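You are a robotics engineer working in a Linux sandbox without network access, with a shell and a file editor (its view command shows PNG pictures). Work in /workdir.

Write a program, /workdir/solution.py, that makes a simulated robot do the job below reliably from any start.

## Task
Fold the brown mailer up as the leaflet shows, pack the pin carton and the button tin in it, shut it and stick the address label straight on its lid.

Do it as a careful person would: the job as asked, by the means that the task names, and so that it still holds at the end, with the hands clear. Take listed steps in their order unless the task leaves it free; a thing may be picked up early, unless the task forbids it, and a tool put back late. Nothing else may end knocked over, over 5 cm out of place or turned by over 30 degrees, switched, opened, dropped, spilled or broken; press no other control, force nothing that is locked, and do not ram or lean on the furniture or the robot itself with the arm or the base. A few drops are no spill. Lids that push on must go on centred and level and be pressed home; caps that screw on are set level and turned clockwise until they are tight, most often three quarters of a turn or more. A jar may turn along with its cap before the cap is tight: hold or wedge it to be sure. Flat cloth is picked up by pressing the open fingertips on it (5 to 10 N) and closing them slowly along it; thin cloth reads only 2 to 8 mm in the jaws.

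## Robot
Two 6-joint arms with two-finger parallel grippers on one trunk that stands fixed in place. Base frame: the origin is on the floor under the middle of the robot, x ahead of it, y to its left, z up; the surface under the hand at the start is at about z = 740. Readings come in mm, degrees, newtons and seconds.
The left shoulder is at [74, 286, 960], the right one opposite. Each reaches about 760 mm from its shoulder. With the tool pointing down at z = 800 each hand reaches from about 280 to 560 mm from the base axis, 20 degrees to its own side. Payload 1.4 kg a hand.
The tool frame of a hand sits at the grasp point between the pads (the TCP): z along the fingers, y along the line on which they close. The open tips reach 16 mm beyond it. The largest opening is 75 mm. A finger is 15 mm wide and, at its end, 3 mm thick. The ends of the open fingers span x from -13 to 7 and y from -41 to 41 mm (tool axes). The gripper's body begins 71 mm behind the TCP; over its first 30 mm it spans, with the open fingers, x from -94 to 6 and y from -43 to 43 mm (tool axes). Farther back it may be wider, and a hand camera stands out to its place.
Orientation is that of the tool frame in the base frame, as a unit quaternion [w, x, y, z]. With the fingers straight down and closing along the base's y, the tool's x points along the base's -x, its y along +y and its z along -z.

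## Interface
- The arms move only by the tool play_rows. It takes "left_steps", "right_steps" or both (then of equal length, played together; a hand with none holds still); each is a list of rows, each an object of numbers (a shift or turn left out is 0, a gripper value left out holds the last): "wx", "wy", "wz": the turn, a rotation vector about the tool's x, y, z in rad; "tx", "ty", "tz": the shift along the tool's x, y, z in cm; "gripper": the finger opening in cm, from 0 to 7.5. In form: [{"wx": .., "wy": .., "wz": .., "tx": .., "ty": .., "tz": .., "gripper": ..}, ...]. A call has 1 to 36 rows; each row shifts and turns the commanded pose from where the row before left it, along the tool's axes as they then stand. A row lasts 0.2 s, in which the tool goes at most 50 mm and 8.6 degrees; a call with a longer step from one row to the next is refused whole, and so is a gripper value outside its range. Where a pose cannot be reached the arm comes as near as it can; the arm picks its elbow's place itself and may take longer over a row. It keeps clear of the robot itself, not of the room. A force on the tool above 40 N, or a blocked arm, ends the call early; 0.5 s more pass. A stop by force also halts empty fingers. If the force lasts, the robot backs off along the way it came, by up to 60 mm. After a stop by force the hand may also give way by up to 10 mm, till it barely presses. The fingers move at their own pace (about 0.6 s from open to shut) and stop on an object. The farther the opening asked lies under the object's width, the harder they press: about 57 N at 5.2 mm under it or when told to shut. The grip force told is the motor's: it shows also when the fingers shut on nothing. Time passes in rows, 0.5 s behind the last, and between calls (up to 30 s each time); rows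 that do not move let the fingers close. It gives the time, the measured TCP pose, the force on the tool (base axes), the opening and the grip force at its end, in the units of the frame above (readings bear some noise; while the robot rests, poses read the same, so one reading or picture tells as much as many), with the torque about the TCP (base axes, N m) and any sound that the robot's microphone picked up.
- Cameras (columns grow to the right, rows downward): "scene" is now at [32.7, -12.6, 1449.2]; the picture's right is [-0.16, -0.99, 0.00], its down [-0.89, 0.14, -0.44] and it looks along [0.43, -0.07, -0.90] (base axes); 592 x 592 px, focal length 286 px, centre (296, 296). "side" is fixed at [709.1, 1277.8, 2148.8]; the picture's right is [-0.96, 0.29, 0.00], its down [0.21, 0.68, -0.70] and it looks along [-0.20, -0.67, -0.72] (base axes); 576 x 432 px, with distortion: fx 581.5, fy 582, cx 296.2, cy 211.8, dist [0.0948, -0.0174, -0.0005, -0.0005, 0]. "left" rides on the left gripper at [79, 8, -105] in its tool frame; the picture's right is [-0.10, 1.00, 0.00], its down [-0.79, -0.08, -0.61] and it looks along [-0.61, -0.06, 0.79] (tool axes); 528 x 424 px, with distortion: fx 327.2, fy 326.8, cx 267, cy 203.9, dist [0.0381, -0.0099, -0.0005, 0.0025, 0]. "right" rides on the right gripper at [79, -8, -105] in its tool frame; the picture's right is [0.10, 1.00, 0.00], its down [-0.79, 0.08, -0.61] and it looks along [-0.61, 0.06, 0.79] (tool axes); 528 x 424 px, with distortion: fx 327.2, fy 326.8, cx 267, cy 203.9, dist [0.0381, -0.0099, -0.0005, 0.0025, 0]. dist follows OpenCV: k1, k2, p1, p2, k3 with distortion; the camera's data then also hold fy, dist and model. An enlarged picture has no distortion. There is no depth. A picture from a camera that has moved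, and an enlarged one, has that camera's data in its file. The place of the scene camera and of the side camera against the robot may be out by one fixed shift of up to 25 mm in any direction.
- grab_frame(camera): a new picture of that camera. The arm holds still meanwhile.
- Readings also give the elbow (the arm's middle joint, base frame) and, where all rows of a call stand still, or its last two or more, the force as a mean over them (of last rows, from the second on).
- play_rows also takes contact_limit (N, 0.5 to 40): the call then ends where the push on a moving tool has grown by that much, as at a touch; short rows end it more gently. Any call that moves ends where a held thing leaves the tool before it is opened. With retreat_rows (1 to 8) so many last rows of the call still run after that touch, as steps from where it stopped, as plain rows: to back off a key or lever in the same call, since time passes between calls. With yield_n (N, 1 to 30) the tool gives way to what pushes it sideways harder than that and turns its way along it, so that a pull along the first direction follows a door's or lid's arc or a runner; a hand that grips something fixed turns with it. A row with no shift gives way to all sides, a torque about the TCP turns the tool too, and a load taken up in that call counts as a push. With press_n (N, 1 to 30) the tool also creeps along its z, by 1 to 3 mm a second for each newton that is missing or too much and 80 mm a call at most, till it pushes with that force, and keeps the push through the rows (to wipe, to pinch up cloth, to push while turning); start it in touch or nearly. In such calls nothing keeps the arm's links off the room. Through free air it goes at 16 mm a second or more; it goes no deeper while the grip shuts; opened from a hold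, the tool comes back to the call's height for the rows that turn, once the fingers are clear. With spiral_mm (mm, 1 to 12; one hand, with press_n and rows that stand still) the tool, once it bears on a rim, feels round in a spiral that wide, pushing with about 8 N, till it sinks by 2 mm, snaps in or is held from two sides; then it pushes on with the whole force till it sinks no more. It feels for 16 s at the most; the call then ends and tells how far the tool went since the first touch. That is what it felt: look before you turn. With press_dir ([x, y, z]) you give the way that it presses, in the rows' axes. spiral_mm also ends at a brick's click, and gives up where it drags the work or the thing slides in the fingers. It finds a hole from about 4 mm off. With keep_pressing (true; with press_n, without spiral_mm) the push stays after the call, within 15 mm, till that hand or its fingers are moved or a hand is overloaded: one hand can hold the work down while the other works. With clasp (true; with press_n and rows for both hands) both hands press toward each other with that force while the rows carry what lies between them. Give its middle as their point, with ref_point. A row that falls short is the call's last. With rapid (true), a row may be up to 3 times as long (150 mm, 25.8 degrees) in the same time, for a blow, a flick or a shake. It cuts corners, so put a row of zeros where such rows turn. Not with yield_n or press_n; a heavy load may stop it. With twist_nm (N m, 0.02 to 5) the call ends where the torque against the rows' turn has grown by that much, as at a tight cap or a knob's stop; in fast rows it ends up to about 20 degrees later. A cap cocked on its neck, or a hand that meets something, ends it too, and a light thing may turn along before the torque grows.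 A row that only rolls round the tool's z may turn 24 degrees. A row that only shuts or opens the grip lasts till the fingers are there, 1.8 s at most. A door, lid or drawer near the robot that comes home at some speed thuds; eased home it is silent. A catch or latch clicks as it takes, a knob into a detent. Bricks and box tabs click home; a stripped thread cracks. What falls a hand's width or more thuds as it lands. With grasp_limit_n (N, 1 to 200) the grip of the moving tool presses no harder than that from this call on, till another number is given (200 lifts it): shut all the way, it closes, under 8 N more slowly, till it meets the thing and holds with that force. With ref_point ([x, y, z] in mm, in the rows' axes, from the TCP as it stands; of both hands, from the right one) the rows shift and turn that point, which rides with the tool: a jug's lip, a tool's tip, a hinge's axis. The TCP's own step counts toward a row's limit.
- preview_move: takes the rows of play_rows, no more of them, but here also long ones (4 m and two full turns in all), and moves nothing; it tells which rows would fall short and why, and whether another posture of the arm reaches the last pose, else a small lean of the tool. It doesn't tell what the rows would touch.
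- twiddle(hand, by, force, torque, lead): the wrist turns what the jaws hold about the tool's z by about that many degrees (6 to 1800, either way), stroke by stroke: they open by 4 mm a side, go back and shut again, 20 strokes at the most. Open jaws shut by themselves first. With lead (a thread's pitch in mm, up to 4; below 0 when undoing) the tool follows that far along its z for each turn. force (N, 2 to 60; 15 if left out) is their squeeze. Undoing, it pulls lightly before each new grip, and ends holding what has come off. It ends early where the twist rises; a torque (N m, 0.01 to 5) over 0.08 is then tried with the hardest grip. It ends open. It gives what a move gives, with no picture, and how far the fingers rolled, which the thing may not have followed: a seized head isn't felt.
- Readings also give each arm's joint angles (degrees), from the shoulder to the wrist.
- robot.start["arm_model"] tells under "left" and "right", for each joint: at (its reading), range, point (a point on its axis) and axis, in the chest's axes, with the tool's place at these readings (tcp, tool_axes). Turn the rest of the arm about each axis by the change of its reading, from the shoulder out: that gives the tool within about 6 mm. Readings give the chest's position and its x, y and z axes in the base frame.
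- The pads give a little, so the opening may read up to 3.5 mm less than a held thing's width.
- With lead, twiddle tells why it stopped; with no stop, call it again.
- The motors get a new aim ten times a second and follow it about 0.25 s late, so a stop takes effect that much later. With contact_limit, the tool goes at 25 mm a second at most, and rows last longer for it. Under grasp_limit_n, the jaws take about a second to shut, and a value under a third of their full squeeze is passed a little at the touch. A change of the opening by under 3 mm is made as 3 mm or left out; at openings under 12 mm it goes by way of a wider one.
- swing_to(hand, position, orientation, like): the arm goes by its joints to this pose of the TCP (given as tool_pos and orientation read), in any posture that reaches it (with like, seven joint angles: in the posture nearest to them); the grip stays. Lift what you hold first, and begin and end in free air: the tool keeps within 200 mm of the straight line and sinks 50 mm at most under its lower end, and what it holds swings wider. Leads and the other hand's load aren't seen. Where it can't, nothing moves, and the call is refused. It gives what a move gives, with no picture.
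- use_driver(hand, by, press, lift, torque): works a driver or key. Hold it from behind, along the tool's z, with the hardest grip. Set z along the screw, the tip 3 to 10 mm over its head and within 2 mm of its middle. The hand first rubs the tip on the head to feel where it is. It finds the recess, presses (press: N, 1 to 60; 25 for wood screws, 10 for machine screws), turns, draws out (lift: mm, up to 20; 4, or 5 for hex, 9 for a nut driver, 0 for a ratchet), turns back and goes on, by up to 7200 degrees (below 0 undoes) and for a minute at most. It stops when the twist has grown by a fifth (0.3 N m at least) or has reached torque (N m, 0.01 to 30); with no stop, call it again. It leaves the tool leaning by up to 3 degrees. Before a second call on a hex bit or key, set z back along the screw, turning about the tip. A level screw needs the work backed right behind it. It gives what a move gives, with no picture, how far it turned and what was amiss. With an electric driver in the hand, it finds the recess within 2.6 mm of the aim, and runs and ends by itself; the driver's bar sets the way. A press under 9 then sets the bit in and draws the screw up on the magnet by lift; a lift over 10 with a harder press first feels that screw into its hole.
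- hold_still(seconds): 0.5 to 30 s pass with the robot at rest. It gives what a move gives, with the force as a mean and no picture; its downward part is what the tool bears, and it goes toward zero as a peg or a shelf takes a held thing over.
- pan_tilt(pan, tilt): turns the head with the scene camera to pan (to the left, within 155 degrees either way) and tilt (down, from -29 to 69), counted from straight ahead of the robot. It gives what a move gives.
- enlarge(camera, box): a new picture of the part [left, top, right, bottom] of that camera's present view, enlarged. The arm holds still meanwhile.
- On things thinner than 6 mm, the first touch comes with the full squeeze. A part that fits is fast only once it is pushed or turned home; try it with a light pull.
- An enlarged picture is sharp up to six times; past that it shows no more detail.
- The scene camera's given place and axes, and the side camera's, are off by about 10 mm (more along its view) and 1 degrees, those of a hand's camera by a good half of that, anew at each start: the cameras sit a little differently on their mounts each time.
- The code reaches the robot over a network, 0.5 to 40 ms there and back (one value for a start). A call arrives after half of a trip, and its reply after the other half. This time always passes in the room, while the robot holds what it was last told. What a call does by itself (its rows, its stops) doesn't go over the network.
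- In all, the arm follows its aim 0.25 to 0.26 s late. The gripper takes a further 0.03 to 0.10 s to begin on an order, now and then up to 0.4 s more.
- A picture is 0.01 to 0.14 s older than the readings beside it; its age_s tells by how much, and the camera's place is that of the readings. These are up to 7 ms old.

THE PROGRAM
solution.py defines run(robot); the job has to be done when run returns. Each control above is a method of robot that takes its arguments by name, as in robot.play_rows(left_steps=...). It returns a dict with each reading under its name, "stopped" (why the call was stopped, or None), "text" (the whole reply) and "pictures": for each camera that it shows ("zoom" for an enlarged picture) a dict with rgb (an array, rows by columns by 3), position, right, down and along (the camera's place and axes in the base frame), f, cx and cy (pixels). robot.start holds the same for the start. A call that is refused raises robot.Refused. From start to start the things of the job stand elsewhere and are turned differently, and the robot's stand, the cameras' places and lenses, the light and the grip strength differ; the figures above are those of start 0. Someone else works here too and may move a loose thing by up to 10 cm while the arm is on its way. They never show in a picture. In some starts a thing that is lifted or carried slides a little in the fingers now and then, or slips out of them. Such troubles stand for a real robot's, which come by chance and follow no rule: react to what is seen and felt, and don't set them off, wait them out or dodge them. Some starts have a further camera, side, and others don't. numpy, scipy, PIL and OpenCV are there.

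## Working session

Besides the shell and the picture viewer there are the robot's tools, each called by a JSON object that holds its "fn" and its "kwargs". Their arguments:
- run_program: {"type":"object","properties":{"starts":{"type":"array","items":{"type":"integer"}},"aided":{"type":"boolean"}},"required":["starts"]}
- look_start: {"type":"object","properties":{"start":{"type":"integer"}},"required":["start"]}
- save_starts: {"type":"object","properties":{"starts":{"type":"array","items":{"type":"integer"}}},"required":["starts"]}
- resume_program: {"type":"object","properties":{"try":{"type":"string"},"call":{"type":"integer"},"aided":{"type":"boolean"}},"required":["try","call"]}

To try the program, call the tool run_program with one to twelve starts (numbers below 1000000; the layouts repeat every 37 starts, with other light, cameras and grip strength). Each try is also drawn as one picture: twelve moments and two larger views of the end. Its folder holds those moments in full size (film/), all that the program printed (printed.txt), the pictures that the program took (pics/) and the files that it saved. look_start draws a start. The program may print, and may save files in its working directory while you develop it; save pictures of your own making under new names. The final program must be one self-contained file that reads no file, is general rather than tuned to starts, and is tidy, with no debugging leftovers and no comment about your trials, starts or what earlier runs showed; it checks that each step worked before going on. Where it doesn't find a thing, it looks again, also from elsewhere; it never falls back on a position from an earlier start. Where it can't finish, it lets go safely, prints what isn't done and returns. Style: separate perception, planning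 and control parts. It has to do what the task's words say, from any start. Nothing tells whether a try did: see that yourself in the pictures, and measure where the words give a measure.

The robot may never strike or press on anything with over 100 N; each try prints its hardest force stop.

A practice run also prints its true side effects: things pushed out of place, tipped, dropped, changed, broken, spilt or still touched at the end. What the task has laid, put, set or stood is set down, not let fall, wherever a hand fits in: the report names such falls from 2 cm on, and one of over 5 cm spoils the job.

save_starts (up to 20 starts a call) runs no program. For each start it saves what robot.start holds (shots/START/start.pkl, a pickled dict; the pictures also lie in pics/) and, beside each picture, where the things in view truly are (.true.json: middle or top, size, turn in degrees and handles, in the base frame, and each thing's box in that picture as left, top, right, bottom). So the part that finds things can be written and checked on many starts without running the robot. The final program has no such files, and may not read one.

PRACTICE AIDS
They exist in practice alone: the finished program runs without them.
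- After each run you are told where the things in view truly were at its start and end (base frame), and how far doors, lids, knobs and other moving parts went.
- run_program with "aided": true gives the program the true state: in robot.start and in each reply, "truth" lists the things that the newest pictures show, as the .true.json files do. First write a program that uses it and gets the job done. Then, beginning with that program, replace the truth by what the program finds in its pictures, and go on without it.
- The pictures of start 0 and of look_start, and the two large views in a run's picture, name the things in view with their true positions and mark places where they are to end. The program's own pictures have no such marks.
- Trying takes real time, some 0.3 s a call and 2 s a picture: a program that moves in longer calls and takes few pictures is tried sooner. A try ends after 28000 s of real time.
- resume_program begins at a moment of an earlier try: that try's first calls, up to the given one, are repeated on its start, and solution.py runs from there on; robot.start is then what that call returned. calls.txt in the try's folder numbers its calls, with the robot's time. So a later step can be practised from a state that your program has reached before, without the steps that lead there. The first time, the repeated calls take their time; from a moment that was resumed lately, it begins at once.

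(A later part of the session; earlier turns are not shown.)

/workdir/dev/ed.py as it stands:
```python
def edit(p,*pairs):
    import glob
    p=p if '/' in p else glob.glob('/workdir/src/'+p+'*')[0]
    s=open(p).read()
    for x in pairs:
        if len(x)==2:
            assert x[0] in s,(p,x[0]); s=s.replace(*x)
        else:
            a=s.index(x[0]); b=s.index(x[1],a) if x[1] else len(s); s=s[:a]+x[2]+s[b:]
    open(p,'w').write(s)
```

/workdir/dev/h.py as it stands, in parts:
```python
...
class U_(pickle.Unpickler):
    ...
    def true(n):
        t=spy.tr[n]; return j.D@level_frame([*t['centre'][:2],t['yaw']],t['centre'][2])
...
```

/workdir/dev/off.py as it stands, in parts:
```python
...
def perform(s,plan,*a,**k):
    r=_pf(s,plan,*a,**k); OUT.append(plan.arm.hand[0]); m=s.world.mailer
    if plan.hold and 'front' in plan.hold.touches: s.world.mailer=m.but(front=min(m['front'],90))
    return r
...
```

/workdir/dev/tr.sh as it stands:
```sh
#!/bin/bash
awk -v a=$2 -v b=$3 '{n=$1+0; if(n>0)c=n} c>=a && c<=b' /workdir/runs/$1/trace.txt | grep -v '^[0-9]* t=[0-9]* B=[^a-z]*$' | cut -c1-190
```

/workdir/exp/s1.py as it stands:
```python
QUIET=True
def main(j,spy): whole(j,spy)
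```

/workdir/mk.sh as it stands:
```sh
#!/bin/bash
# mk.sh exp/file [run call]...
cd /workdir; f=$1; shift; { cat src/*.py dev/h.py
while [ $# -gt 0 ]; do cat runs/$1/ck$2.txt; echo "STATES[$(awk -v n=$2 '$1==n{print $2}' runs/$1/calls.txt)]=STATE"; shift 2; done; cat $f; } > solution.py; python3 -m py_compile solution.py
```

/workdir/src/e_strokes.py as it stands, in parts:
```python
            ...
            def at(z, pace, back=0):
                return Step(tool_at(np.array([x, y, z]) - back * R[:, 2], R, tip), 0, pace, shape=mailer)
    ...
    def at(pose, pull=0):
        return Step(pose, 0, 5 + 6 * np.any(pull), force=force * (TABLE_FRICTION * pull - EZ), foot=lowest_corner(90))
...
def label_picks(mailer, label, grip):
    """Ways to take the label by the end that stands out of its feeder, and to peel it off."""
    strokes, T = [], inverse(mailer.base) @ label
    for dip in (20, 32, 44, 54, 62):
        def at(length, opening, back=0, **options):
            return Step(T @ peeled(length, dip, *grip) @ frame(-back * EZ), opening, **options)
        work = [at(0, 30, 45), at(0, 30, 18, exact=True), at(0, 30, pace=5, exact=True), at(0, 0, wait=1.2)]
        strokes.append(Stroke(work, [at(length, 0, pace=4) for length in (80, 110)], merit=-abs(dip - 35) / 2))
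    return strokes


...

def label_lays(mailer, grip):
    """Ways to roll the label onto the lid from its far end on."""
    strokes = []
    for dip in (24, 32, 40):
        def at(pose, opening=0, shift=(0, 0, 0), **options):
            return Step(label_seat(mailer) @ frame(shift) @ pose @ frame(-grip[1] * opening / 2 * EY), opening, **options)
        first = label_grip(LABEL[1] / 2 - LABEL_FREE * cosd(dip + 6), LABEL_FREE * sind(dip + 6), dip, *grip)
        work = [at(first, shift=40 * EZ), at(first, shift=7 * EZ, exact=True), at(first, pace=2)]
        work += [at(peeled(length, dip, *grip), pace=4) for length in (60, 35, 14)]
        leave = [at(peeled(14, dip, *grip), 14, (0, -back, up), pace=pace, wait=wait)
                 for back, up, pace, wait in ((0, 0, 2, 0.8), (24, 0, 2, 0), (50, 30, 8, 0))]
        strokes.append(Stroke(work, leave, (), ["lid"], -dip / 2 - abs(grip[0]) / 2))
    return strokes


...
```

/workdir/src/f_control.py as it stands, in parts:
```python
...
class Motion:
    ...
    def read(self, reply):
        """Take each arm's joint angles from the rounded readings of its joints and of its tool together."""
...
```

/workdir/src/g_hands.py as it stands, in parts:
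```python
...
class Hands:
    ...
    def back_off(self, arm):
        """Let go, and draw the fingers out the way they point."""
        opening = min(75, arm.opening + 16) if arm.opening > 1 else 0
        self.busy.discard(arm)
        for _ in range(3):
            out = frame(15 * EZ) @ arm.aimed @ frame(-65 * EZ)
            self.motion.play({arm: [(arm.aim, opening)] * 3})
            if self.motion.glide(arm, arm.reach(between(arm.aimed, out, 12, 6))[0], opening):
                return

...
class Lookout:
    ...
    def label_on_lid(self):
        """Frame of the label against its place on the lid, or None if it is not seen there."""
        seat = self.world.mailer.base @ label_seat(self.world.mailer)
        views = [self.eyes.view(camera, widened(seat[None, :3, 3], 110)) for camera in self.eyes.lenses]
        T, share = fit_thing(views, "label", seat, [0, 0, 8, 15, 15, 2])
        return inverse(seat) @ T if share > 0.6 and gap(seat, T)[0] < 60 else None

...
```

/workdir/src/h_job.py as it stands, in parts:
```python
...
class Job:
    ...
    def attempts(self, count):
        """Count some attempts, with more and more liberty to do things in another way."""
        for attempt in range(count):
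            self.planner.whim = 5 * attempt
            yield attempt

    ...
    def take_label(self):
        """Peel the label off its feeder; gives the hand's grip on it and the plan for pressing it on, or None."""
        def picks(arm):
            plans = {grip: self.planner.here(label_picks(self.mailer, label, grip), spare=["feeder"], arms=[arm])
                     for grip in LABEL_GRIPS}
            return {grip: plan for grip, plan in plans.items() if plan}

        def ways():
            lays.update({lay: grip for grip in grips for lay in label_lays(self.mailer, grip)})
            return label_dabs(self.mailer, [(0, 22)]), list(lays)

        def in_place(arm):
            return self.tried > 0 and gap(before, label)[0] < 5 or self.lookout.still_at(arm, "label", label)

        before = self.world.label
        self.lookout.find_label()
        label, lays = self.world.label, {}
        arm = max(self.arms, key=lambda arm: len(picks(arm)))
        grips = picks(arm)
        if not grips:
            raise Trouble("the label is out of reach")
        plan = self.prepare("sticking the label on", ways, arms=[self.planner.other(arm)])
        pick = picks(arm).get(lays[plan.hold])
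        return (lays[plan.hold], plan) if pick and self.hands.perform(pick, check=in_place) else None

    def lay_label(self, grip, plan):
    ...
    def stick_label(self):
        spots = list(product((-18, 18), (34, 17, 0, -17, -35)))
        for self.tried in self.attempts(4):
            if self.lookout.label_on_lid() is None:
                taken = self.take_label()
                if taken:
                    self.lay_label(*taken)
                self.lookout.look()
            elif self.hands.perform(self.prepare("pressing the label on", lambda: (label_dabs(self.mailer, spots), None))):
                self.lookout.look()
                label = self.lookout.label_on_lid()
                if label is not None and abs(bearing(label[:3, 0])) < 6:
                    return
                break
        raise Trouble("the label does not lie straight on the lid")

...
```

```bash
cd /workdir && python3 - <<'E'
exec(open('dev/ed.py').read())
edit('e',("for dip in (24, 32, 40):","for dip in (24, 32, 40, 48, 56):"),
("def label_lays(mailer, grip):","def label_lays(mailer, grip, merit):"),
("-dip / 2 - abs(grip[0]) / 2))","merit - dip / 2 - abs(grip[0]) / 2))"))
edit('h',("lays.update({lay: grip for grip in grips for lay in label_lays(self.mailer, grip)})","lays.update({lay: grip for grip in grips for lay in label_lays(self.mailer, grip, grips[grip].stroke.merit)})"))
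E
(python3 dev/off.py 8 2 16 34 > /tmp/off.txt 2>&1 &) ; dev/tr.sh 122_start5 742 805 | cut -c1-175
```

```text
746 t=1831 r tip=[384 -71 169] e=[-2 -0 -1] F=[-1 1 1] w=75 B=[406 59 -80],0  
    address label err [ 1.7 -3.7] -0.6 at [ 394. -359.  815.]
  do r z=[ 0.   0.7 -0.7] at=[ 411. -158.  116.] n=6 
748 t=1836 r tip=[411 -149 104] e=[0 -0 -1] F=[2 3 1] w=30 B=[406 59 -80],0  
   fit label 260 d [-2.4 -0.4  0. ] [ 0.  0. -0.] q=0.99 err [-0.7 -4.   0. ] -0.6 tilt 0
750 t=1838 r tip=[412 -131 85] e=[0 -2 -1] F=[-0 -2 1] w=30 B=[406 59 -80],0  
751 t=1838 r tip=[411 -130 86] e=[-0 -1 -0] F=[2 -1 -1] w=30 B=[406 59 -80],0  
752 t=1841 r tip=[413 -117 74] e=[2 -1 0] F=[0 -3 2] w=30 B=[406 59 -80],0  
753 t=1842 r tip=[412 -116 75] e=[1 1 1] F=[0 -1 2] w=30 B=[406 59 -80],0  
754 t=1842 r tip=[412 -116 74] e=[0 0 0] F=[1 -1 2] w=30 B=[406 59 -80],0  
   ! 755 ['stopped in row 5 (right hand): the force on the tool passed its limit at 57 N (the readings are from after the stop); the comman
755 t=1844 r tip=[415 -109 85] e=[3 7 11] F=[-5 -13 12] w=0 B=[406 59 -80],0 LB=[411 -74 83],-1,1 stopped in row 5 (right hand): the force on the tool passed its limit at 57 N
756 t=1845 r tip=[415 -109 85] e=[1 -0 -0] F=[-4 -9 12] w=0 B=[406 59 -80],0  
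757 t=1848 r tip=[414 -157 143] e=[1 1 -0] F=[-1 1 -3] w=0 B=[406 59 -80],0 LB=[410 -132 120],-1,46 
758 t=1850 l tip=[-184 -67 273] e=[0 1 1] F=[0 3 2] w=75 r tip=[414 -157 143] e=[1 1 0] F=[-2 0 -1] w=0 B=[406 59 -80],0 LB=[410 -133 121],-0,46 
759 t=1855 r tip=[154 -124 270] e=[1 1 -2] F=[1 1 1] w=75 B=[406 59 -80],0 LB=[119 -145 243],-36,91 
#763 t=1855  lid=74 tuck=101  ERR lid=17 tuck=-17 [0.79]
   fit label 265 d [ 29.4 176.5  -2.9] [-0.  -0.  26.7] q=0.40 err [-255.8  212.1 -182.6] 64.3 tilt 90
768 t=1864 r tip=[387 -71 170] e=[-1 1 -0] F=[-0 -6 0] w=75 B=[406 59 -80],0 LB=[354 -93 133],-29,91 
770 t=1871 r tip=[436 -101 220] e=[-1 -0 -1] F=[-0 2 -1] w=75 B=[406 59 -80],0 LB=[468 -72 183],151,90 
774 t=1875 l tip=[-285 74 256] e=[1 -1 -0] F=[-0 -6 -3] w=75 B=[406 59 -80],0 LB=[467 -72 183],151,90 
776 t=1879 r tip=[366 -32 257] e=[0 -0 1] F=[1 1 0] w=75 B=[406 59 -80],0 LB=[394 -1 223],157,89 
778 t=1884 l tip=[-60 -49 302] e=[-0 0 -3] F=[2 2 1] w=75 B=[406 59 -80],0  
780 t=1888 r tip=[189 -74 304] e=[1 0 -1] F=[-0 4 3] w=75 B=[406 59 -80],0 LB=[189 -27 277],-169,103 
782 t=1892 r tip=[410 -42 221] e=[-1 1 1] F=[1 0 1] w=75 B=[406 59 -80],0 LB=[438 -10 184],158,91 
784 t=1900 r tip=[356 -30 220] e=[1 -0 -1] F=[-0 5 1] w=75 B=[406 59 -80],0 LB=[344 -65 183],-3,90 
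786 t=1906 l tip=[-404 -23 257] e=[-0 1 1] F=[-0 -3 -2] w=75 B=[406 59 -80],0 LB=[337 -64 182],-3,90 
788 t=1910 r tip=[490 -177 256] e=[1 -1 1] F=[1 5 1] w=75 B=[406 59 -80],0 LB=[455 -195 219],-35,90 
790 t=1914 l tip=[-290 140 248] e=[0 1 2] F=[-2 -4 -2] w=75 B=[406 59 -80],0 LB=[454 -194 219],-35,90 
792 t=1918 r tip=[436 17 247] e=[0 1 0] F=[0 -6 -2] w=75 B=[406 59 -80],0 LB=[413 -12 200],-2,88 
TROUBLE the label is not to be seen
794 t=1923 l tip=[-185 -68 271] e=[-1 -1 -1] F=[0 3 3] w=75 B=[406 59 -80],0 LB=[412 -12 200],-1,89 
795 t=1928 r tip=[152 -124 271] e=[-0 1 -1] F=[-0 4 2] w=75 B=[406 59 -80],0 LB=[120 -146 243],-38,90 
#799 t=1928  lid=74 tuck=101  ERR lid=18 tuck=-17 [0.78]
   fit label 287 d [ 26.5 177.8   1. ] [-0.  0. 20.] q=0.45 err [-258.   211.5 -179.6] 57.6 tilt 90
804 t=1936 r tip=[386 -73 170] e=[-1 -1 -1] F=[-0 -2 -0] w=75 B=[406 59 -80],0 LB=[353 -95 132],-29,91 
```

```bash
cd /workdir && for r in 121_start0 121_start6 122_start11 122_start12 122_start28 122_start3; do n=$(grep -m1 "LB=" runs/$r/trace.txt | cut -d' ' -f1); echo $r; dev/tr.sh $r $((n-5)) $((n+1)) | grep -E "fit|LB|w=0|w=30" | tail -5 | sed 's/B=\[[^]]*\],0//' | cut -c1-150; done; grep -n "^755 " runs/122_start5/calls.txt | cut -c1-300; python3 - <<'E'
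import json,glob
for f in glob.glob('/workdir/shots/5/pics/*scene.true.json'):
    d=json.load(open(f)); d=d if isinstance(d,list) else d.get('things',d)
    for t in d:
        if 'mailer' not in t['name']: print(t)
E
```

```text
121_start0
310 t=716 r tip=[216 -236 76] e=[-0 -0 3] F=[1 -6 8] w=8  LB=[208 -203 77],7,0 
311 t=722 r tip=[214 -206 150] e=[1 -1 0] F=[1 -1 -3] w=0  LB=[207 -184 124],7,49 
121_start6
179 t=388 r tip=[311 105 86] e=[0 0 0] F=[-0 4 -3] w=30   
180 t=391 r tip=[306 116 74] e=[1 -1 -0] F=[1 -3 3] w=30   
181 t=392 r tip=[305 118 74] e=[0 0 0] F=[1 -2 3] w=30   
182 t=400 r tip=[304 125 83] e=[-1 8 9] F=[1 -3 3] w=2  LB=[282 144 83],50,0 
183 t=406 r tip=[281 140 152] e=[-1 2 2] F=[1 -1 -3] w=0  LB=[268 153 130],49,49 
122_start11
801 t=1953 r tip=[196 89 87] e=[-1 1 1] F=[-2 3 -2] w=30   
803 t=1956 r tip=[193 100 75] e=[-1 -1 1] F=[0 -3 2] w=30   
804 t=1957 r tip=[193 102 74] e=[-1 1 0] F=[-1 -2 2] w=30   
806 t=1961 l tip=[-161 -113 270] e=[-1 -3 -3] F=[0 1 -0] w=74 r tip=[191 110 85] e=[-2 10 11] F=[-0 -4 5] w=0  LB=[181 139 83],16,0 
807 t=1966 r tip=[186 130 149] e=[1 -1 -1] F=[0 -0 -3] w=0  LB=[179 148 125],16,49 
122_start12
917 t=2216 r tip=[283 9 76] e=[0 1 2] F=[1 -2 2] w=30   
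918 t=2217 r tip=[283 9 75] e=[0 1 1] F=[-0 0 2] w=30   
920 t=2219 r tip=[284 9 74] e=[1 1 1] F=[0 -1 1] w=30   
921 t=2222 r tip=[283 16 84] e=[0 8 10] F=[0 -7 10] w=0  LB=[266 41 83],28,0 
922 t=2228 r tip=[270 36 150] e=[1 0 -0] F=[1 0 -3] w=0  LB=[257 51 127],28,49 
122_start28
786 t=1886 r tip=[367 182 69] e=[1 -2 -4] F=[0 0 3] w=30   
787 t=1886 r tip=[367 186 75] e=[1 2 1] F=[1 1 -4] w=30   
788 t=1888 r tip=[368 185 73] e=[1 0 -0] F=[0 4 -4] w=30   
789 t=1895 r tip=[368 188 81] e=[1 4 8] F=[-0 -2 3] w=0  LB=[354 221 81],16,0 
790 t=1900 r tip=[363 200 131] e=[-0 -1 -1] F=[0 1 -3] w=0  LB=[351 225 111],16,38 
122_start3
705 t=1672 r tip=[471 -115 74] e=[2 1 0] F=[-1 0 1] w=30   
706 t=1672 r tip=[468 -116 73] e=[-1 -1 -1] F=[-0 -1 1] w=30   
707 t=1673 r tip=[471 -115 74] e=[1 0 0] F=[-3 -1 0] w=30   
708 t=1681 r tip=[470 -112 81] e=[1 4 8] F=[4 -2 2] w=0  LB=[454 -82 81],13,0 
709 t=1686 r tip=[466 -97 135] e=[1 2 3] F=[0 -0 -2] w=0  LB=[451 -74 117],12,37 
755:755 1844.2 s play_rows
{'name': 'pin carton', 'centre': [554.0, 244.0, 748.0], 'size': [90.0, 52.0, 17.0], 'yaw': 91.0, 'tilt': 0, 'foot_top_z': [740.0, 757.0]}
{'name': 'button tin', 'centre': [244.0, 253.0, 748.0], 'size': [80.0, 50.0, 17.0], 'yaw': -19.0, 'tilt': 0, 'foot_top_z': [740.0, 757.0], 'box': [163, 340, 198, 379]}
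{'name': 'address label', 'centre': [395.0, -363.0, 815.0], 'size': [60.0, 85.0, 0.0], 'yaw': -81.0, 'tilt': 0, 'foot_top_z': [814.0, 816.0], 'box': [417, 249, 455, 284]}
{'name': 'label feeder', 'centre': [435.0, -356.0, 777.0], 'size': [120.0, 118.0, 75.0], 'yaw': -81.0, 'tilt': 0, 'foot_top_z': [740.0, 815.0], 'box': [389, 230, 460, 289]}
```

```bash
cd /workdir && cat /tmp/off.txt; python3 - <<'E'
exec(open('dev/ed.py').read())
edit('e',("""at(0, 30, pace=5, exact=True), at(0, 0, wait=1.2)]""","""at(0, 30, pace=5, exact=True),
                at(11, 26, pace=3), at(17, 12, pace=2, wait=0.4), at(17, 0, wait=1.2)]"""),
('''"""Ways to take the label by the end that stands out of its feeder, and to peel it off."""''','''"""Ways to lift the end of the label that stands out of its feeder, to shut on it, and to peel it off."""'''))
edit('h',("""        return (lays[plan.hold], plan) if pick and self.hands.perform(pick, check=in_place) else None
""","""        if pick and (self.hands.perform(pick, check=in_place) or arm.opening < 3):
            return lays[plan.hold], plan
        return None
"""),
("""        spots = list(product((-18, 18), (34, 17, 0, -17, -35)))
        for self.tried in self.attempts(4):
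            if self.lookout.label_on_lid() is None:
                taken = self.take_label()
                if taken:""","""        spots, taken = list(product((-18, 18), (34, 17, 0, -17, -35))), None
        for self.tried in self.attempts(5):
            if self.lookout.label_on_lid() is None:
                try:
                    taken = self.take_label()
                except Trouble:
                    if not taken:  # else it may still cling to a finger
                        raise
                if taken:"""))
edit('g',("if arm.opening > 1 else 0","if arm.opening > 1.2 else 0"))
E
sleep 100; cat /tmp/off.txt
```

```text
8  :(330,-20,-80) W:(390,20,-80)lllllll E:rrll B: S:l(410,0,-90)llll(410,40,-90)rr P:lll Wi:rllll T:l L:l(430,0,-90)rl sim 1491 cpu 62
2  :(430,140,-120) W:lrrrrr E:l(430,180,-90)rrrl(430,140,-80)ll B: S:l(430,140,-90)lrll(550,0,-80)rl(430,240,-80)r P:ll Wi:rl(430,40,-90)lrrr T:l L:rl sim 1550 cpu 64
```

```bash
cd /workdir && sleep 45; cat /tmp/off.txt | tail -2; rm -rf old/src_c15; cp -r src old/src_c15; ./mk.sh exp/s1.py
```

```text
34  : W:(350,-60,-110)rrrrrr E:l(390,-60,-90)rrrl(450,-60,-90)rl(410,-80,-80)ll B: S:l(410,-80,-90)llll(450,0,-90)rr P:ll Wi:rlrrr T:r L:rr sim 1548 cpu 63
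16  :(330,80,-100) W:(350,120,-80)llllll(370,80,-80)ll E:l(450,20,-90)rrl(450,60,-90)rl(450,40,-80)rll B: S:llll(450,-60,-80)rl(490,80,-80)r P:lll Wi:l(430,0,-90)rlrrr T:r L:rr sim 1714 cpu 79
```

{"fn": "run_program", "kwargs": {"starts": [2,4,5,7,8,9,10,13,14,15,16,29], "aided": true}}

```text
start 2: the program ran to its end; ended at 2567 s after 1038 calls; force stops 1, the hardest at 42 N; side effects: none; picture: runs/123_start2/film.png
truly, at the start (base frame, mm): brown mailer middle [505.0, 186.0, 741.0], turned 172.0 degrees; pin carton middle [539.0, 428.0, 748.0], turned -164.0 degrees; brown mailer inside top [505.0, 182.0, 743.0], turned 172.0 degrees; button tin middle [403.0, 462.0, 748.0], turned 144.0 degrees; address label middle [383.0, -162.0, 815.0], turned -94.0 degrees; brown mailer right lid wing middle [379.0, 38.0, 741.0], turned to 0.0 degrees (shut 90.0, open 0.0); brown mailer right inner wall middle [321.0, 213.0, 741.0], turned to -0.0 degrees (shut 90.0, open 0.0); brown mailer right wall top middle [352.0, 209.0, 741.0], turned to -0.0 degrees (shut 90.0, open 0.0); brown mailer right front ear middle [405.0, 284.0, 741.0], turned to -0.0 degrees (shut 90.0, open 0.0); brown mailer right back ear middle [381.0, 122.0, 741.0], turned to 0.0 degrees (shut 90.0, open 0.0); brown mailer right outer wall middle [384.0, 204.0, 741.0], turned to -0.0 degrees (shut 90.0, open 0.0); brown mailer lid middle [481.0, 23.0, 741.0], turned to -0.0 degrees (shut 90.0, open 0.0); brown mailer tuck flap middle [470.0, -53.0, 741.0], turned to -0.0 degrees (shut 90.0, open 0.0); label feeder middle [423.0, -165.0, 777.0], turned -94.0 degrees; brown mailer back wall middle [493.0, 104.0, 741.0], turned to -0.0 degrees (shut 90.0, open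 0.0); brown mailer front wall middle [518.0, 268.0, 741.0], turned to 0.0 degrees (shut 90.0, open 0.0)
truly, at the end (base frame, mm): brown mailer middle [398.0, 118.0, 741.0], turned -102.0 degrees; pin carton middle [539.0, 428.0, 748.0], turned -164.0 degrees; brown mailer inside top [402.0, 117.0, 743.0], turned -102.0 degrees; button tin middle [403.0, 462.0, 748.0], turned 144.0 degrees; address label middle [383.0, -162.0, 815.0], turned -94.0 degrees; brown mailer left wall top middle [426.0, 244.0, 791.0], turned to 42.1 degrees (shut 90.0, open 0.0); brown mailer left inner wall middle [420.0, 217.0, 802.0], turned to 69.1 degrees (shut 90.0, open 0.0); brown mailer left front ear middle [385.0, 214.0, 772.0], turned to 86.7 degrees (shut 90.0, open 0.0); brown mailer left lid wing middle [479.0, 206.0, 852.0], turned to -0.2 degrees (shut 90.0, open 0.0); brown mailer left outer wall middle [422.0, 227.0, 764.0], turned to 51.8 degrees (shut 90.0, open 0.0); brown mailer left back ear middle [449.0, 201.0, 770.0], turned to 85.2 degrees (shut 90.0, open 0.0); label feeder middle [423.0, -165.0, 777.0], turned -94.0 degrees; brown mailer front wall middle [342.0, 130.0, 770.0], turned to 83.5 degrees (shut 90.0, open 0.0); brown mailer tuck flap middle [462.0, 104.0, 929.0], turned to 0.0 degrees (shut 90.0, open 0.0); brown mailer lid middle [457.0, 105.0, 852.0], turned to -0.3 degrees (shut 90.0, open 0.0)
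truly, parts that move: brown mailer right lid wing turns from 90 (shut) to 0 (open) degrees: 0 at the start, 0 to 4.7 on the way, 0.7 at the end; brown mailer right inner wall turns from 90 (shut) to 0 (open) degrees: -0 at the start, -0 to 0.1 on the way, -0 at the end; brown mailer right wall top turns from 90 (shut) to 0 (open) degrees: -0 at the start, -0 to 1.2 on the way, 0.3 at the end; brown mailer right front ear turns from 90 (shut) to 0 (open) degrees: -0 at the start, -8.1 to 148.3 on the way, 86.7 at the end; brown mailer right back ear turns from 90 (shut) to 0 (open) degrees: 0 at the start, -71.3 to 147 on the way, 85.6 at the end; brown mailer right outer wall turns from 90 (shut) to 0 (open) degrees: -0 at the start, -0.7 to 8.2 on the way, 0.4 at the end; brown mailer lid turns from 90 (shut) to 0 (open) degrees: -0 at the start, -5.7 to 5 on the way, -0.3 at the end; brown mailer tuck flap turns from 90 (shut) to 0 (open) degrees: -0 at the start, -0 to -0 on the way, 0 at the end
TROUBLE 736 closing a side did not work
TROUBLE 1036 closing a side did not work
Stopped: closing a side did not work. Not done: closing the left side, closing the right side, packing the button tin, packing the pin carton, folding the wings, folding the tuck flap, shutting the lid, sticking the label on, seeing that the lid stays shut.
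END front=84 back=87 beR=86 feR=87 oL=52 tL=42 iL=69 beL=85 feL=87  label [277.  44.  74.] 8 carton [-333.   73.    7.] -62 on tin [-338.  -67.    7.] -114
real 3754 cpu 169

start 4: the program ran to its end; ended at 2294 s after 951 calls; force stops 0; side effects: none; picture: runs/123_start4/film.png
truly, at the start (base frame, mm): brown mailer middle [403.0, -144.0, 741.0], turned 21.0 degrees; pin carton middle [405.0, 366.0, 748.0], turned 141.0 degrees; brown mailer inside top [401.0, -141.0, 743.0], turned 21.0 degrees; button tin middle [256.0, 284.0, 748.0], turned 147.0 degrees; address label middle [305.0, -378.0, 815.0], turned -91.0 degrees; brown mailer left front ear middle [325.0, -261.0, 741.0], turned to -0.0 degrees (shut 90.0, open 0.0); brown mailer left outer wall middle [288.0, -188.0, 741.0], turned to -0.0 degrees (shut 90.0, open 0.0); brown mailer tuck flap middle [317.0, 82.0, 741.0], turned to -0.0 degrees (shut 90.0, open 0.0); brown mailer left wall top middle [258.0, -199.0, 741.0], turned to 0.0 degrees (shut 90.0, open 0.0); brown mailer front wall middle [432.0, -222.0, 741.0], turned to 0.0 degrees (shut 90.0, open 0.0); brown mailer left inner wall middle [228.0, -210.0, 741.0], turned to 0.0 degrees (shut 90.0, open 0.0); label feeder middle [346.0, -378.0, 777.0], turned -91.0 degrees; brown mailer left back ear middle [268.0, -108.0, 741.0], turned to 0.0 degrees (shut 90.0, open 0.0); brown mailer lid middle [345.0, 10.0, 741.0], turned to -0.0 degrees (shut 90.0, open 0.0); brown mailer back wall middle [373.0, -66.0, 741.0], turned to -0.0 degrees (shut 90.0, open 0.0); brown mailer right lid wing middle [441.0, 47.0, 741.0], turned to 0.0 degrees (shut 90.0, open 0.0)
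truly, at the end (base frame, mm): brown mailer middle [451.0, 37.0, 741.0], turned -86.0 degrees; pin carton middle [444.0, 78.0, 751.0], turned -172.0 degrees; brown mailer inside top [455.0, 37.0, 743.0], turned -86.0 degrees; button tin middle [452.0, -6.0, 751.0], turned 169.0 degrees; address label middle [305.0, -378.0, 815.0], turned -91.0 degrees; label feeder middle [346.0, -378.0, 777.0], turned -91.0 degrees; brown mailer left wall top middle [445.0, 126.0, 800.0], turned to 83.2 degrees (shut 90.0, open 0.0); brown mailer left lid wing middle [477.0, 116.0, 852.0], turned to 103.2 degrees (shut 90.0, open 0.0); brown mailer left front ear middle [415.0, 124.0, 769.0], turned to 89.5 degrees (shut 90.0, open 0.0); brown mailer left outer wall middle [444.0, 130.0, 771.0], turned to 89.6 degrees (shut 90.0, open 0.0); brown mailer left inner wall middle [445.0, 123.0, 772.0], turned to 96.1 degrees (shut 90.0, open 0.0); brown mailer left back ear middle [475.0, 129.0, 769.0], turned to 89.5 degrees (shut 90.0, open 0.0)
truly, parts that move: brown mailer left front ear turns from 90 (shut) to 0 (open) degrees: -0 at the start, -9.5 to 143.7 on the way, 89.5 at the end; brown mailer left outer wall turns from 90 (shut) to 0 (open) degrees: -0 at the start, -0.1 to 90.4 on the way, 89.6 at the end; brown mailer tuck flap turns from 90 (shut) to 0 (open) degrees: -0 at the start, -0 to 0.1 on the way, -0 at the end; brown mailer left wall top turns from 90 (shut) to 0 (open) degrees: 0 at the start, -0.3 to 99.2 on the way, 83.2 at the end; brown mailer front wall turns from 90 (shut) to 0 (open) degrees: 0 at the start, 0 to 141 on the way, 90.3 at the end; brown mailer left inner wall turns from 90 (shut) to 0 (open) degrees: 0 at the start, 0 to 109.3 on the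 way, 96.1 at the end; brown mailer left back ear turns from 90 (shut) to 0 (open) degrees: 0 at the start, -70.8 to 145.7 on the way, 89.5 at the end; brown mailer lid turns from 90 (shut) to 0 (open) degrees: -0 at the start, -5.7 to 5.4 on the way, 0.6 at the end
TROUBLE 820 folding the tuck flap did not work
TROUBLE 949 folding the tuck flap did not work
Stopped: folding the tuck flap did not work. Not done: folding the tuck flap, shutting the lid, sticking the label on, seeing that the lid stays shut.
END front=90 back=90 oR=90 tR=82 iR=97 beR=90 feR=90 wR=102 oL=90 tL=83 iL=96 beL=90 feL=90 wL=103  label [ 404. -175.   74.] -5 carton [-41.  -4.  10.] -86 on tin [43. -2. 10.] -105
real 2814 cpu 176

start 5: the program ran to its end; ended at 2327 s after 964 calls; force stops 2, the hardest at 46 N; side effects: none; picture: runs/123_start5/film.png
truly, at the start (base frame, mm): brown mailer middle [369.0, -107.0, 741.0], turned 35.0 degrees; pin carton middle [554.0, 244.0, 748.0], turned 91.0 degrees; brown mailer inside top [367.0, -103.0, 743.0], turned 35.0 degrees; button tin middle [244.0, 253.0, 748.0], turned -19.0 degrees; address label middle [395.0, -363.0, 815.0], turned -81.0 degrees; brown mailer front wall middle [417.0, -174.0, 741.0], turned to 0.0 degrees (shut 90.0, open 0.0); brown mailer right lid wing middle [358.0, 88.0, 741.0], turned to 0.0 degrees (shut 90.0, open 0.0); brown mailer left front ear middle [324.0, -239.0, 741.0], turned to -0.0 degrees (shut 90.0, open 0.0); brown mailer tuck flap middle [229.0, 91.0, 741.0], turned to -0.0 degrees (shut 90.0, open 0.0); brown mailer left outer wall middle [269.0, -177.0, 741.0], turned to -0.0 degrees (shut 90.0, open 0.0); brown mailer lid middle [274.0, 28.0, 741.0], turned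 to -0.0 degrees (shut 90.0, open 0.0); brown mailer left wall top middle [243.0, -196.0, 741.0], turned to 0.0 degrees (shut 90.0, open 0.0); label feeder middle [435.0, -356.0, 777.0], turned -81.0 degrees; brown mailer right back ear middle [415.0, 26.0, 741.0], turned to 0.0 degrees (shut 90.0, open 0.0); brown mailer left inner wall middle [217.0, -215.0, 741.0], turned to 0.0 degrees (shut 90.0, open 0.0); brown mailer right front ear middle [509.0, -107.0, 741.0], turned to -0.0 degrees (shut 90.0, open 0.0)
truly, at the end (base frame, mm): brown mailer middle [373.0, -193.0, 741.0], turned -110.0 degrees; pin carton middle [383.0, -159.0, 751.0], turned 163.0 degrees; brown mailer inside top [376.0, -195.0, 743.0], turned -110.0 degrees; button tin middle [351.0, -229.0, 751.0], turned -33.0 degrees; address label middle [395.0, -363.0, 815.0], turned -81.0 degrees; brown mailer right lid wing middle [373.0, -282.0, 852.0], turned to 87.9 degrees (shut 90.0, open 0.0); brown mailer right wall top middle [341.0, -278.0, 800.0], turned to 82.4 degrees (shut 90.0, open 0.0); brown mailer tuck flap middle [421.0, -211.0, 930.0], turned to -0.0 degrees (shut 90.0, open 0.0); brown mailer right outer wall middle [340.0, -281.0, 771.0], turned to 89.6 degrees (shut 90.0, open 0.0); brown mailer right front ear middle [313.0, -267.0, 769.0], turned to 89.5 degrees (shut 90.0, open 0.0); brown mailer right inner wall middle [343.0, -274.0, 772.0], turned to 96.8 degrees (shut 90.0, open 0.0); brown mailer right back ear middle [369.0, -288.0, 769.0], turned to 89.5 degrees (shut 90.0, open 0.0); label feeder middle [435.0, -356.0, 777.0], turned -81.0 degrees; brown mailer lid middle [422.0, -212.0, 852.0], turned to 0.5 degrees (shut 90.0, open 0.0); brown mailer front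 wall middle [322.0, -175.0, 770.0], turned to 90.2 degrees (shut 90.0, open 0.0); brown mailer back wall middle [423.0, -212.0, 771.0], turned to 90.5 degrees (shut 90.0, open 0.0)
truly, parts that move: brown mailer front wall turns from 90 (shut) to 0 (open) degrees: 0 at the start, 0 to 134.3 on the way, 90.2 at the end; brown mailer right lid wing turns from 90 (shut) to 0 (open) degrees: 0 at the start, -0.6 to 172 on the way, 87.9 at the end; brown mailer left front ear turns from 90 (shut) to 0 (open) degrees: -0 at the start, -0.3 to 144 on the way, 89.5 at the end; brown mailer tuck flap turns from 90 (shut) to 0 (open) degrees: -0 at the start, -0 to 0.1 on the way, -0 at the end; brown mailer left outer wall turns from 90 (shut) to 0 (open) degrees: -0 at the start, -0.3 to 90.4 on the way, 89.5 at the end; brown mailer lid turns from 90 (shut) to 0 (open) degrees: -0 at the start, -4.5 to 4.9 on the way, 0.5 at the end; brown mailer left wall top turns from 90 (shut) to 0 (open) degrees: 0 at the start, -0.3 to 99 on the way, 83.9 at the end; brown mailer right back ear turns from 90 (shut) to 0 (open) degrees: 0 at the start, -69.5 to 144.5 on the way, 89.5 at the end
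TROUBLE 131 the left arm is in the way
TROUBLE 825 the right arm cannot reach
TROUBLE 962 folding the tuck flap did not work
Stopped: folding the tuck flap did not work. Not done: folding the tuck flap, shutting the lid, sticking the label on, seeing that the lid stays shut.
END front=90 back=90 oR=90 tR=82 iR=97 beR=90 feR=90 wR=88 oL=90 tL=84 iL=95 beL=90 feL=90 wL=104  label [152.  79.  74.] 29 carton [-35.  -2.  10.] -87 on tin [41. -8. 10.] 77
real 2803 cpu 188

start 7: the program ran to its end; ended at 2209 s after 889 calls; force stops 0; side effects: none; picture: runs/123_start7/film.png
truly, at the start (base frame, mm): brown mailer middle [553.0, 143.0, 741.0], turned 137.0 degrees; pin carton middle [664.0, 452.0, 748.0], turned 70.0 degrees; brown mailer inside top [550.0, 140.0, 743.0], turned 137.0 degrees; button tin middle [366.0, 320.0, 748.0], turned -101.0 degrees; address label middle [408.0, -220.0, 815.0], turned -106.0 degrees; brown mailer tuck flap middle [388.0, -34.0, 741.0], turned to -0.0 degrees (shut 90.0, open 0.0); brown mailer right inner wall middle [417.0, 270.0, 741.0], turned to 0.0 degrees (shut 90.0, open 0.0); brown mailer right lid wing middle [365.0, 93.0, 741.0], turned to 0.0 degrees (shut 90.0, open 0.0); brown mailer right wall top middle [440.0, 249.0, 741.0], turned to 0.0 degrees (shut 90.0, open 0.0); brown mailer lid middle [441.0, 23.0, 741.0], turned to -0.0 degrees (shut 90.0, open 0.0); brown mailer right outer wall middle [463.0, 227.0, 741.0], turned to -0.0 degrees (shut 90.0, open 0.0); brown mailer right back ear middle [414.0, 161.0, 741.0], turned to 0.0 degrees (shut 90.0, open 0.0); label feeder middle [447.0, -231.0, 777.0], turned -106.0 degrees; brown mailer right front ear middle [526.0, 281.0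, 741.0], turned to -0.0 degrees (shut 90.0, open 0.0); brown mailer left lid wing middle [516.0, -48.0, 741.0], turned to 0.0 degrees (shut 90.0, open 0.0); brown mailer back wall middle [497.0, 82.0, 741.0], turned to -0.0 degrees (shut 90.0, open 0.0)
truly, at the end (base frame, mm): brown mailer middle [435.0, -66.0, 741.0], turned -105.0 degrees; pin carton middle [442.0, -32.0, 751.0], turned -14.0 degrees; brown mailer inside top [439.0, -67.0, 743.0], turned -105.0 degrees; button tin middle [428.0, -98.0, 751.0], turned -18.0 degrees; address label middle [408.0, -220.0, 815.0], turned -106.0 degrees; label feeder middle [447.0, -231.0, 777.0], turned -106.0 degrees; brown mailer right lid wing middle [446.0, -150.0, 852.0], turned to 101.9 degrees (shut 90.0, open 0.0); brown mailer right wall top middle [411.0, -153.0, 800.0], turned to 82.7 degrees (shut 90.0, open 0.0); brown mailer right front ear middle [382.0, -145.0, 769.0], turned to 89.5 degrees (shut 90.0, open 0.0); brown mailer right outer wall middle [410.0, -156.0, 771.0], turned to 89.6 degrees (shut 90.0, open 0.0); brown mailer right inner wall middle [412.0, -149.0, 772.0], turned to 96.5 degrees (shut 90.0, open 0.0); brown mailer right back ear middle [440.0, -161.0, 769.0], turned to 89.5 degrees (shut 90.0, open 0.0); brown mailer tuck flap middle [463.0, -74.0, 913.0], turned to 68.3 degrees (shut 90.0, open 0.0); brown mailer lid middle [486.0, -80.0, 852.0], turned to 0.3 degrees (shut 90.0, open 0.0)
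truly, parts that move: brown mailer tuck flap turns from 90 (shut) to 0 (open) degrees: -0 at the start, -0.4 to 116 on the way, 68.3 at the end; brown mailer right inner wall turns from 90 (shut) to 0 (open) degrees: 0 at the start, 0 to 104.7 on the way, 96.5 at the end; brown mailer right lid wing turns from 90 (shut) to 0 (open) degrees: 0 at the start, -0.4 to 172 on the way, 101.9 at the end; brown mailer right wall top turns from 90 (shut) to 0 (open) degrees: 0 at the start, 0 to 99.1 on the way, 82.7 at the end; brown mailer lid turns from 90 (shut) to 0 (open) degrees: -0 at the start, -5.5 to 7.4 on the way, 0.3 at the end; brown mailer right outer wall turns from 90 (shut) to 0 (open) degrees: -0 at the start, -6.6 to 90.4 on the way, 89.6 at the end; brown mailer right back ear turns from 90 (shut) to 0 (open) degrees: 0 at the start, -71.3 to 148.6 on the way, 89.5 at the end; brown mailer right front ear turns from 90 (shut) to 0 (open) degrees: -0 at the start, -8.1 to 137.9 on the way, 89.5 at the end
TROUBLE 881 the mailer cannot be slid
TROUBLE 887 the mailer cannot be slid
Stopped: the mailer cannot be slid. Not done: shutting the lid, sticking the label on, seeing that the lid stays shut.
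END front=90 back=90 tuck=68 oR=90 tR=83 iR=96 beR=90 feR=90 wR=102 oL=90 tL=84 iL=95 beL=90 feL=90 wL=104  label [156.  14.  74.] -1 carton [-35.  -2.  10.] 91 on tin [33.  2. 10.] 87
real 2637 cpu 163

start 8: the program ran to its end; ended at 45 s after 15 calls; force stops 0; side effects: none; picture: runs/123_start8/film.png
truly, at the start (base frame, mm): brown mailer middle [378.0, -25.0, 741.0], turned 83.0 degrees; pin carton middle [532.0, 255.0, 748.0], turned -174.0 degrees; brown mailer inside top [374.0, -25.0, 743.0], turned 83.0 degrees; button tin middle [278.0, 304.0, 748.0], turned 156.0 degrees; address label middle [226.0, -337.0, 815.0], turned -67.0 degrees; brown mailer left back ear middle [284.0, -129.0, 741.0], turned to 0.0 degrees (shut 90.0, open 0.0); brown mailer right inner wall middle [399.0, 160.0, 741.0], turned to 0.0 degrees (shut 90.0, open 0.0); brown mailer right wall top middle [396.0, 128.0, 741.0], turned to 0.0 degrees (shut 90.0, open 0.0); brown mailer left outer wall middle [364.0, -147.0, 741.0], turned to -0.0 degrees (shut 90.0, open 0.0); brown mailer right outer wall middle [392.0, 96.0, 741.0], turned to -0.0 degrees (shut 90.0, open 0.0); brown mailer left wall top middle [361.0, -179.0, 741.0], turned to 0.0 degrees (shut 90.0, open 0.0); brown mailer right back ear middle [310.0, 97.0, 741.0], turned to 0.0 degrees (shut 90.0, open 0.0); brown mailer back wall middle [296.0, -16.0, 741.0], turned to -0.0 degrees (shut 90.0, open 0.0); brown mailer left inner wall middle [357.0, -211.0, 741.0], turned to 0.0 degrees (shut 90.0, open 0.0); brown mailer left lid wing middle [203.0, -109.0, 741.0], turned to 0.0 degrees (shut 90.0, open 0.0); brown mailer left front ear middle [446.0, -148.0, 741.0], turned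 to -0.0 degrees (shut 90.0, open 0.0)
truly, at the end (base frame, mm): brown mailer middle [378.0, -25.0, 741.0], turned 83.0 degrees; pin carton middle [532.0, 255.0, 748.0], turned -174.0 degrees; brown mailer inside top [374.0, -25.0, 743.0], turned 83.0 degrees; button tin middle [278.0, 304.0, 748.0], turned 156.0 degrees; address label middle [226.0, -337.0, 815.0], turned -67.0 degrees; label feeder middle [263.0, -322.0, 777.0], turned -67.0 degrees; brown mailer left inner wall middle [357.0, -211.0, 741.0], turned to 0.0 degrees (shut 90.0, open 0.0); brown mailer left wall top middle [361.0, -179.0, 741.0], turned to 0.0 degrees (shut 90.0, open 0.0); brown mailer right inner wall middle [399.0, 160.0, 741.0], turned to 0.0 degrees (shut 90.0, open 0.0); brown mailer left back ear middle [284.0, -129.0, 741.0], turned to 0.0 degrees (shut 90.0, open 0.0); brown mailer left outer wall middle [364.0, -147.0, 741.0], turned to -0.0 degrees (shut 90.0, open 0.0); brown mailer left lid wing middle [203.0, -109.0, 741.0], turned to 0.0 degrees (shut 90.0, open 0.0); brown mailer right wall top middle [396.0, 128.0, 741.0], turned to 0.0 degrees (shut 90.0, open 0.0); brown mailer right lid wing middle [226.0, 96.0, 741.0], turned to 0.0 degrees (shut 90.0, open 0.0); brown mailer right back ear middle [310.0, 97.0, 741.0], turned to 0.0 degrees (shut 90.0, open 0.0); brown mailer left front ear middle [446.0, -148.0, 741.0], turned to -0.0 degrees (shut 90.0, open 0.0)
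truly, parts that move: brown mailer left back ear turns from 90 (shut) to 0 (open) degrees: 0 at the start, 0 to 0 on the way, 0 at the end; brown mailer right inner wall turns from 90 (shut) to 0 (open) degrees: 0 at the start, 0 to 0 on the way, 0 at the end; brown mailer right wall top turns from 90 (shut) to 0 (open) degrees: 0 at the start, 0 to 0 on the way, 0 at the end; brown mailer left outer wall turns from 90 (shut) to 0 (open) degrees: -0 at the start, -0 to -0 on the way, -0 at the end; brown mailer right outer wall turns from 90 (shut) to 0 (open) degrees: -0 at the start, -0 to -0 on the way, -0 at the end; brown mailer left wall top turns from 90 (shut) to 0 (open) degrees: 0 at the start, 0 to 0 on the way, 0 at the end; brown mailer right back ear turns from 90 (shut) to 0 (open) degrees: 0 at the start, 0 to 0 on the way, 0 at the end; brown mailer back wall turns from 90 (shut) to 0 (open) degrees: -0 at the start, -0 to -0 on the way, -0 at the end
TROUBLE 7 the table is not to be seen
TROUBLE 14 the table is not to be seen
Stopped: the table is not to be seen. Not done: finding the things, laying the mailer out, raising the front and back walls, turning the ears in, closing the left side, closing the right side, packing the button tin, packing the pin carton, folding the wings, folding the tuck flap, shutting the lid, sticking the label on, seeing that the lid stays shut.
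                                          ~~^^
  File "solution.py", line 2959, in tm
    T=true('brown mailer'); m=spy.mailer().but([*T[:2,3],bearing(T[:3,0])]); tl=spy.tr['brown mailer']['tilt']
  File "solution.py", line 2957, in true
    t=spy.tr[n]; return j.D@level_frame([*t['centre'][:2],t['yaw']],t['centre'][2])
                        ^^^
AttributeError: 'Job' object has no attribute 'D'

real 35 cpu 4

start 9: the program ran to its end; ended at 2276 s after 924 calls; force stops 0; side effects: none; picture: runs/123_start9/film.png
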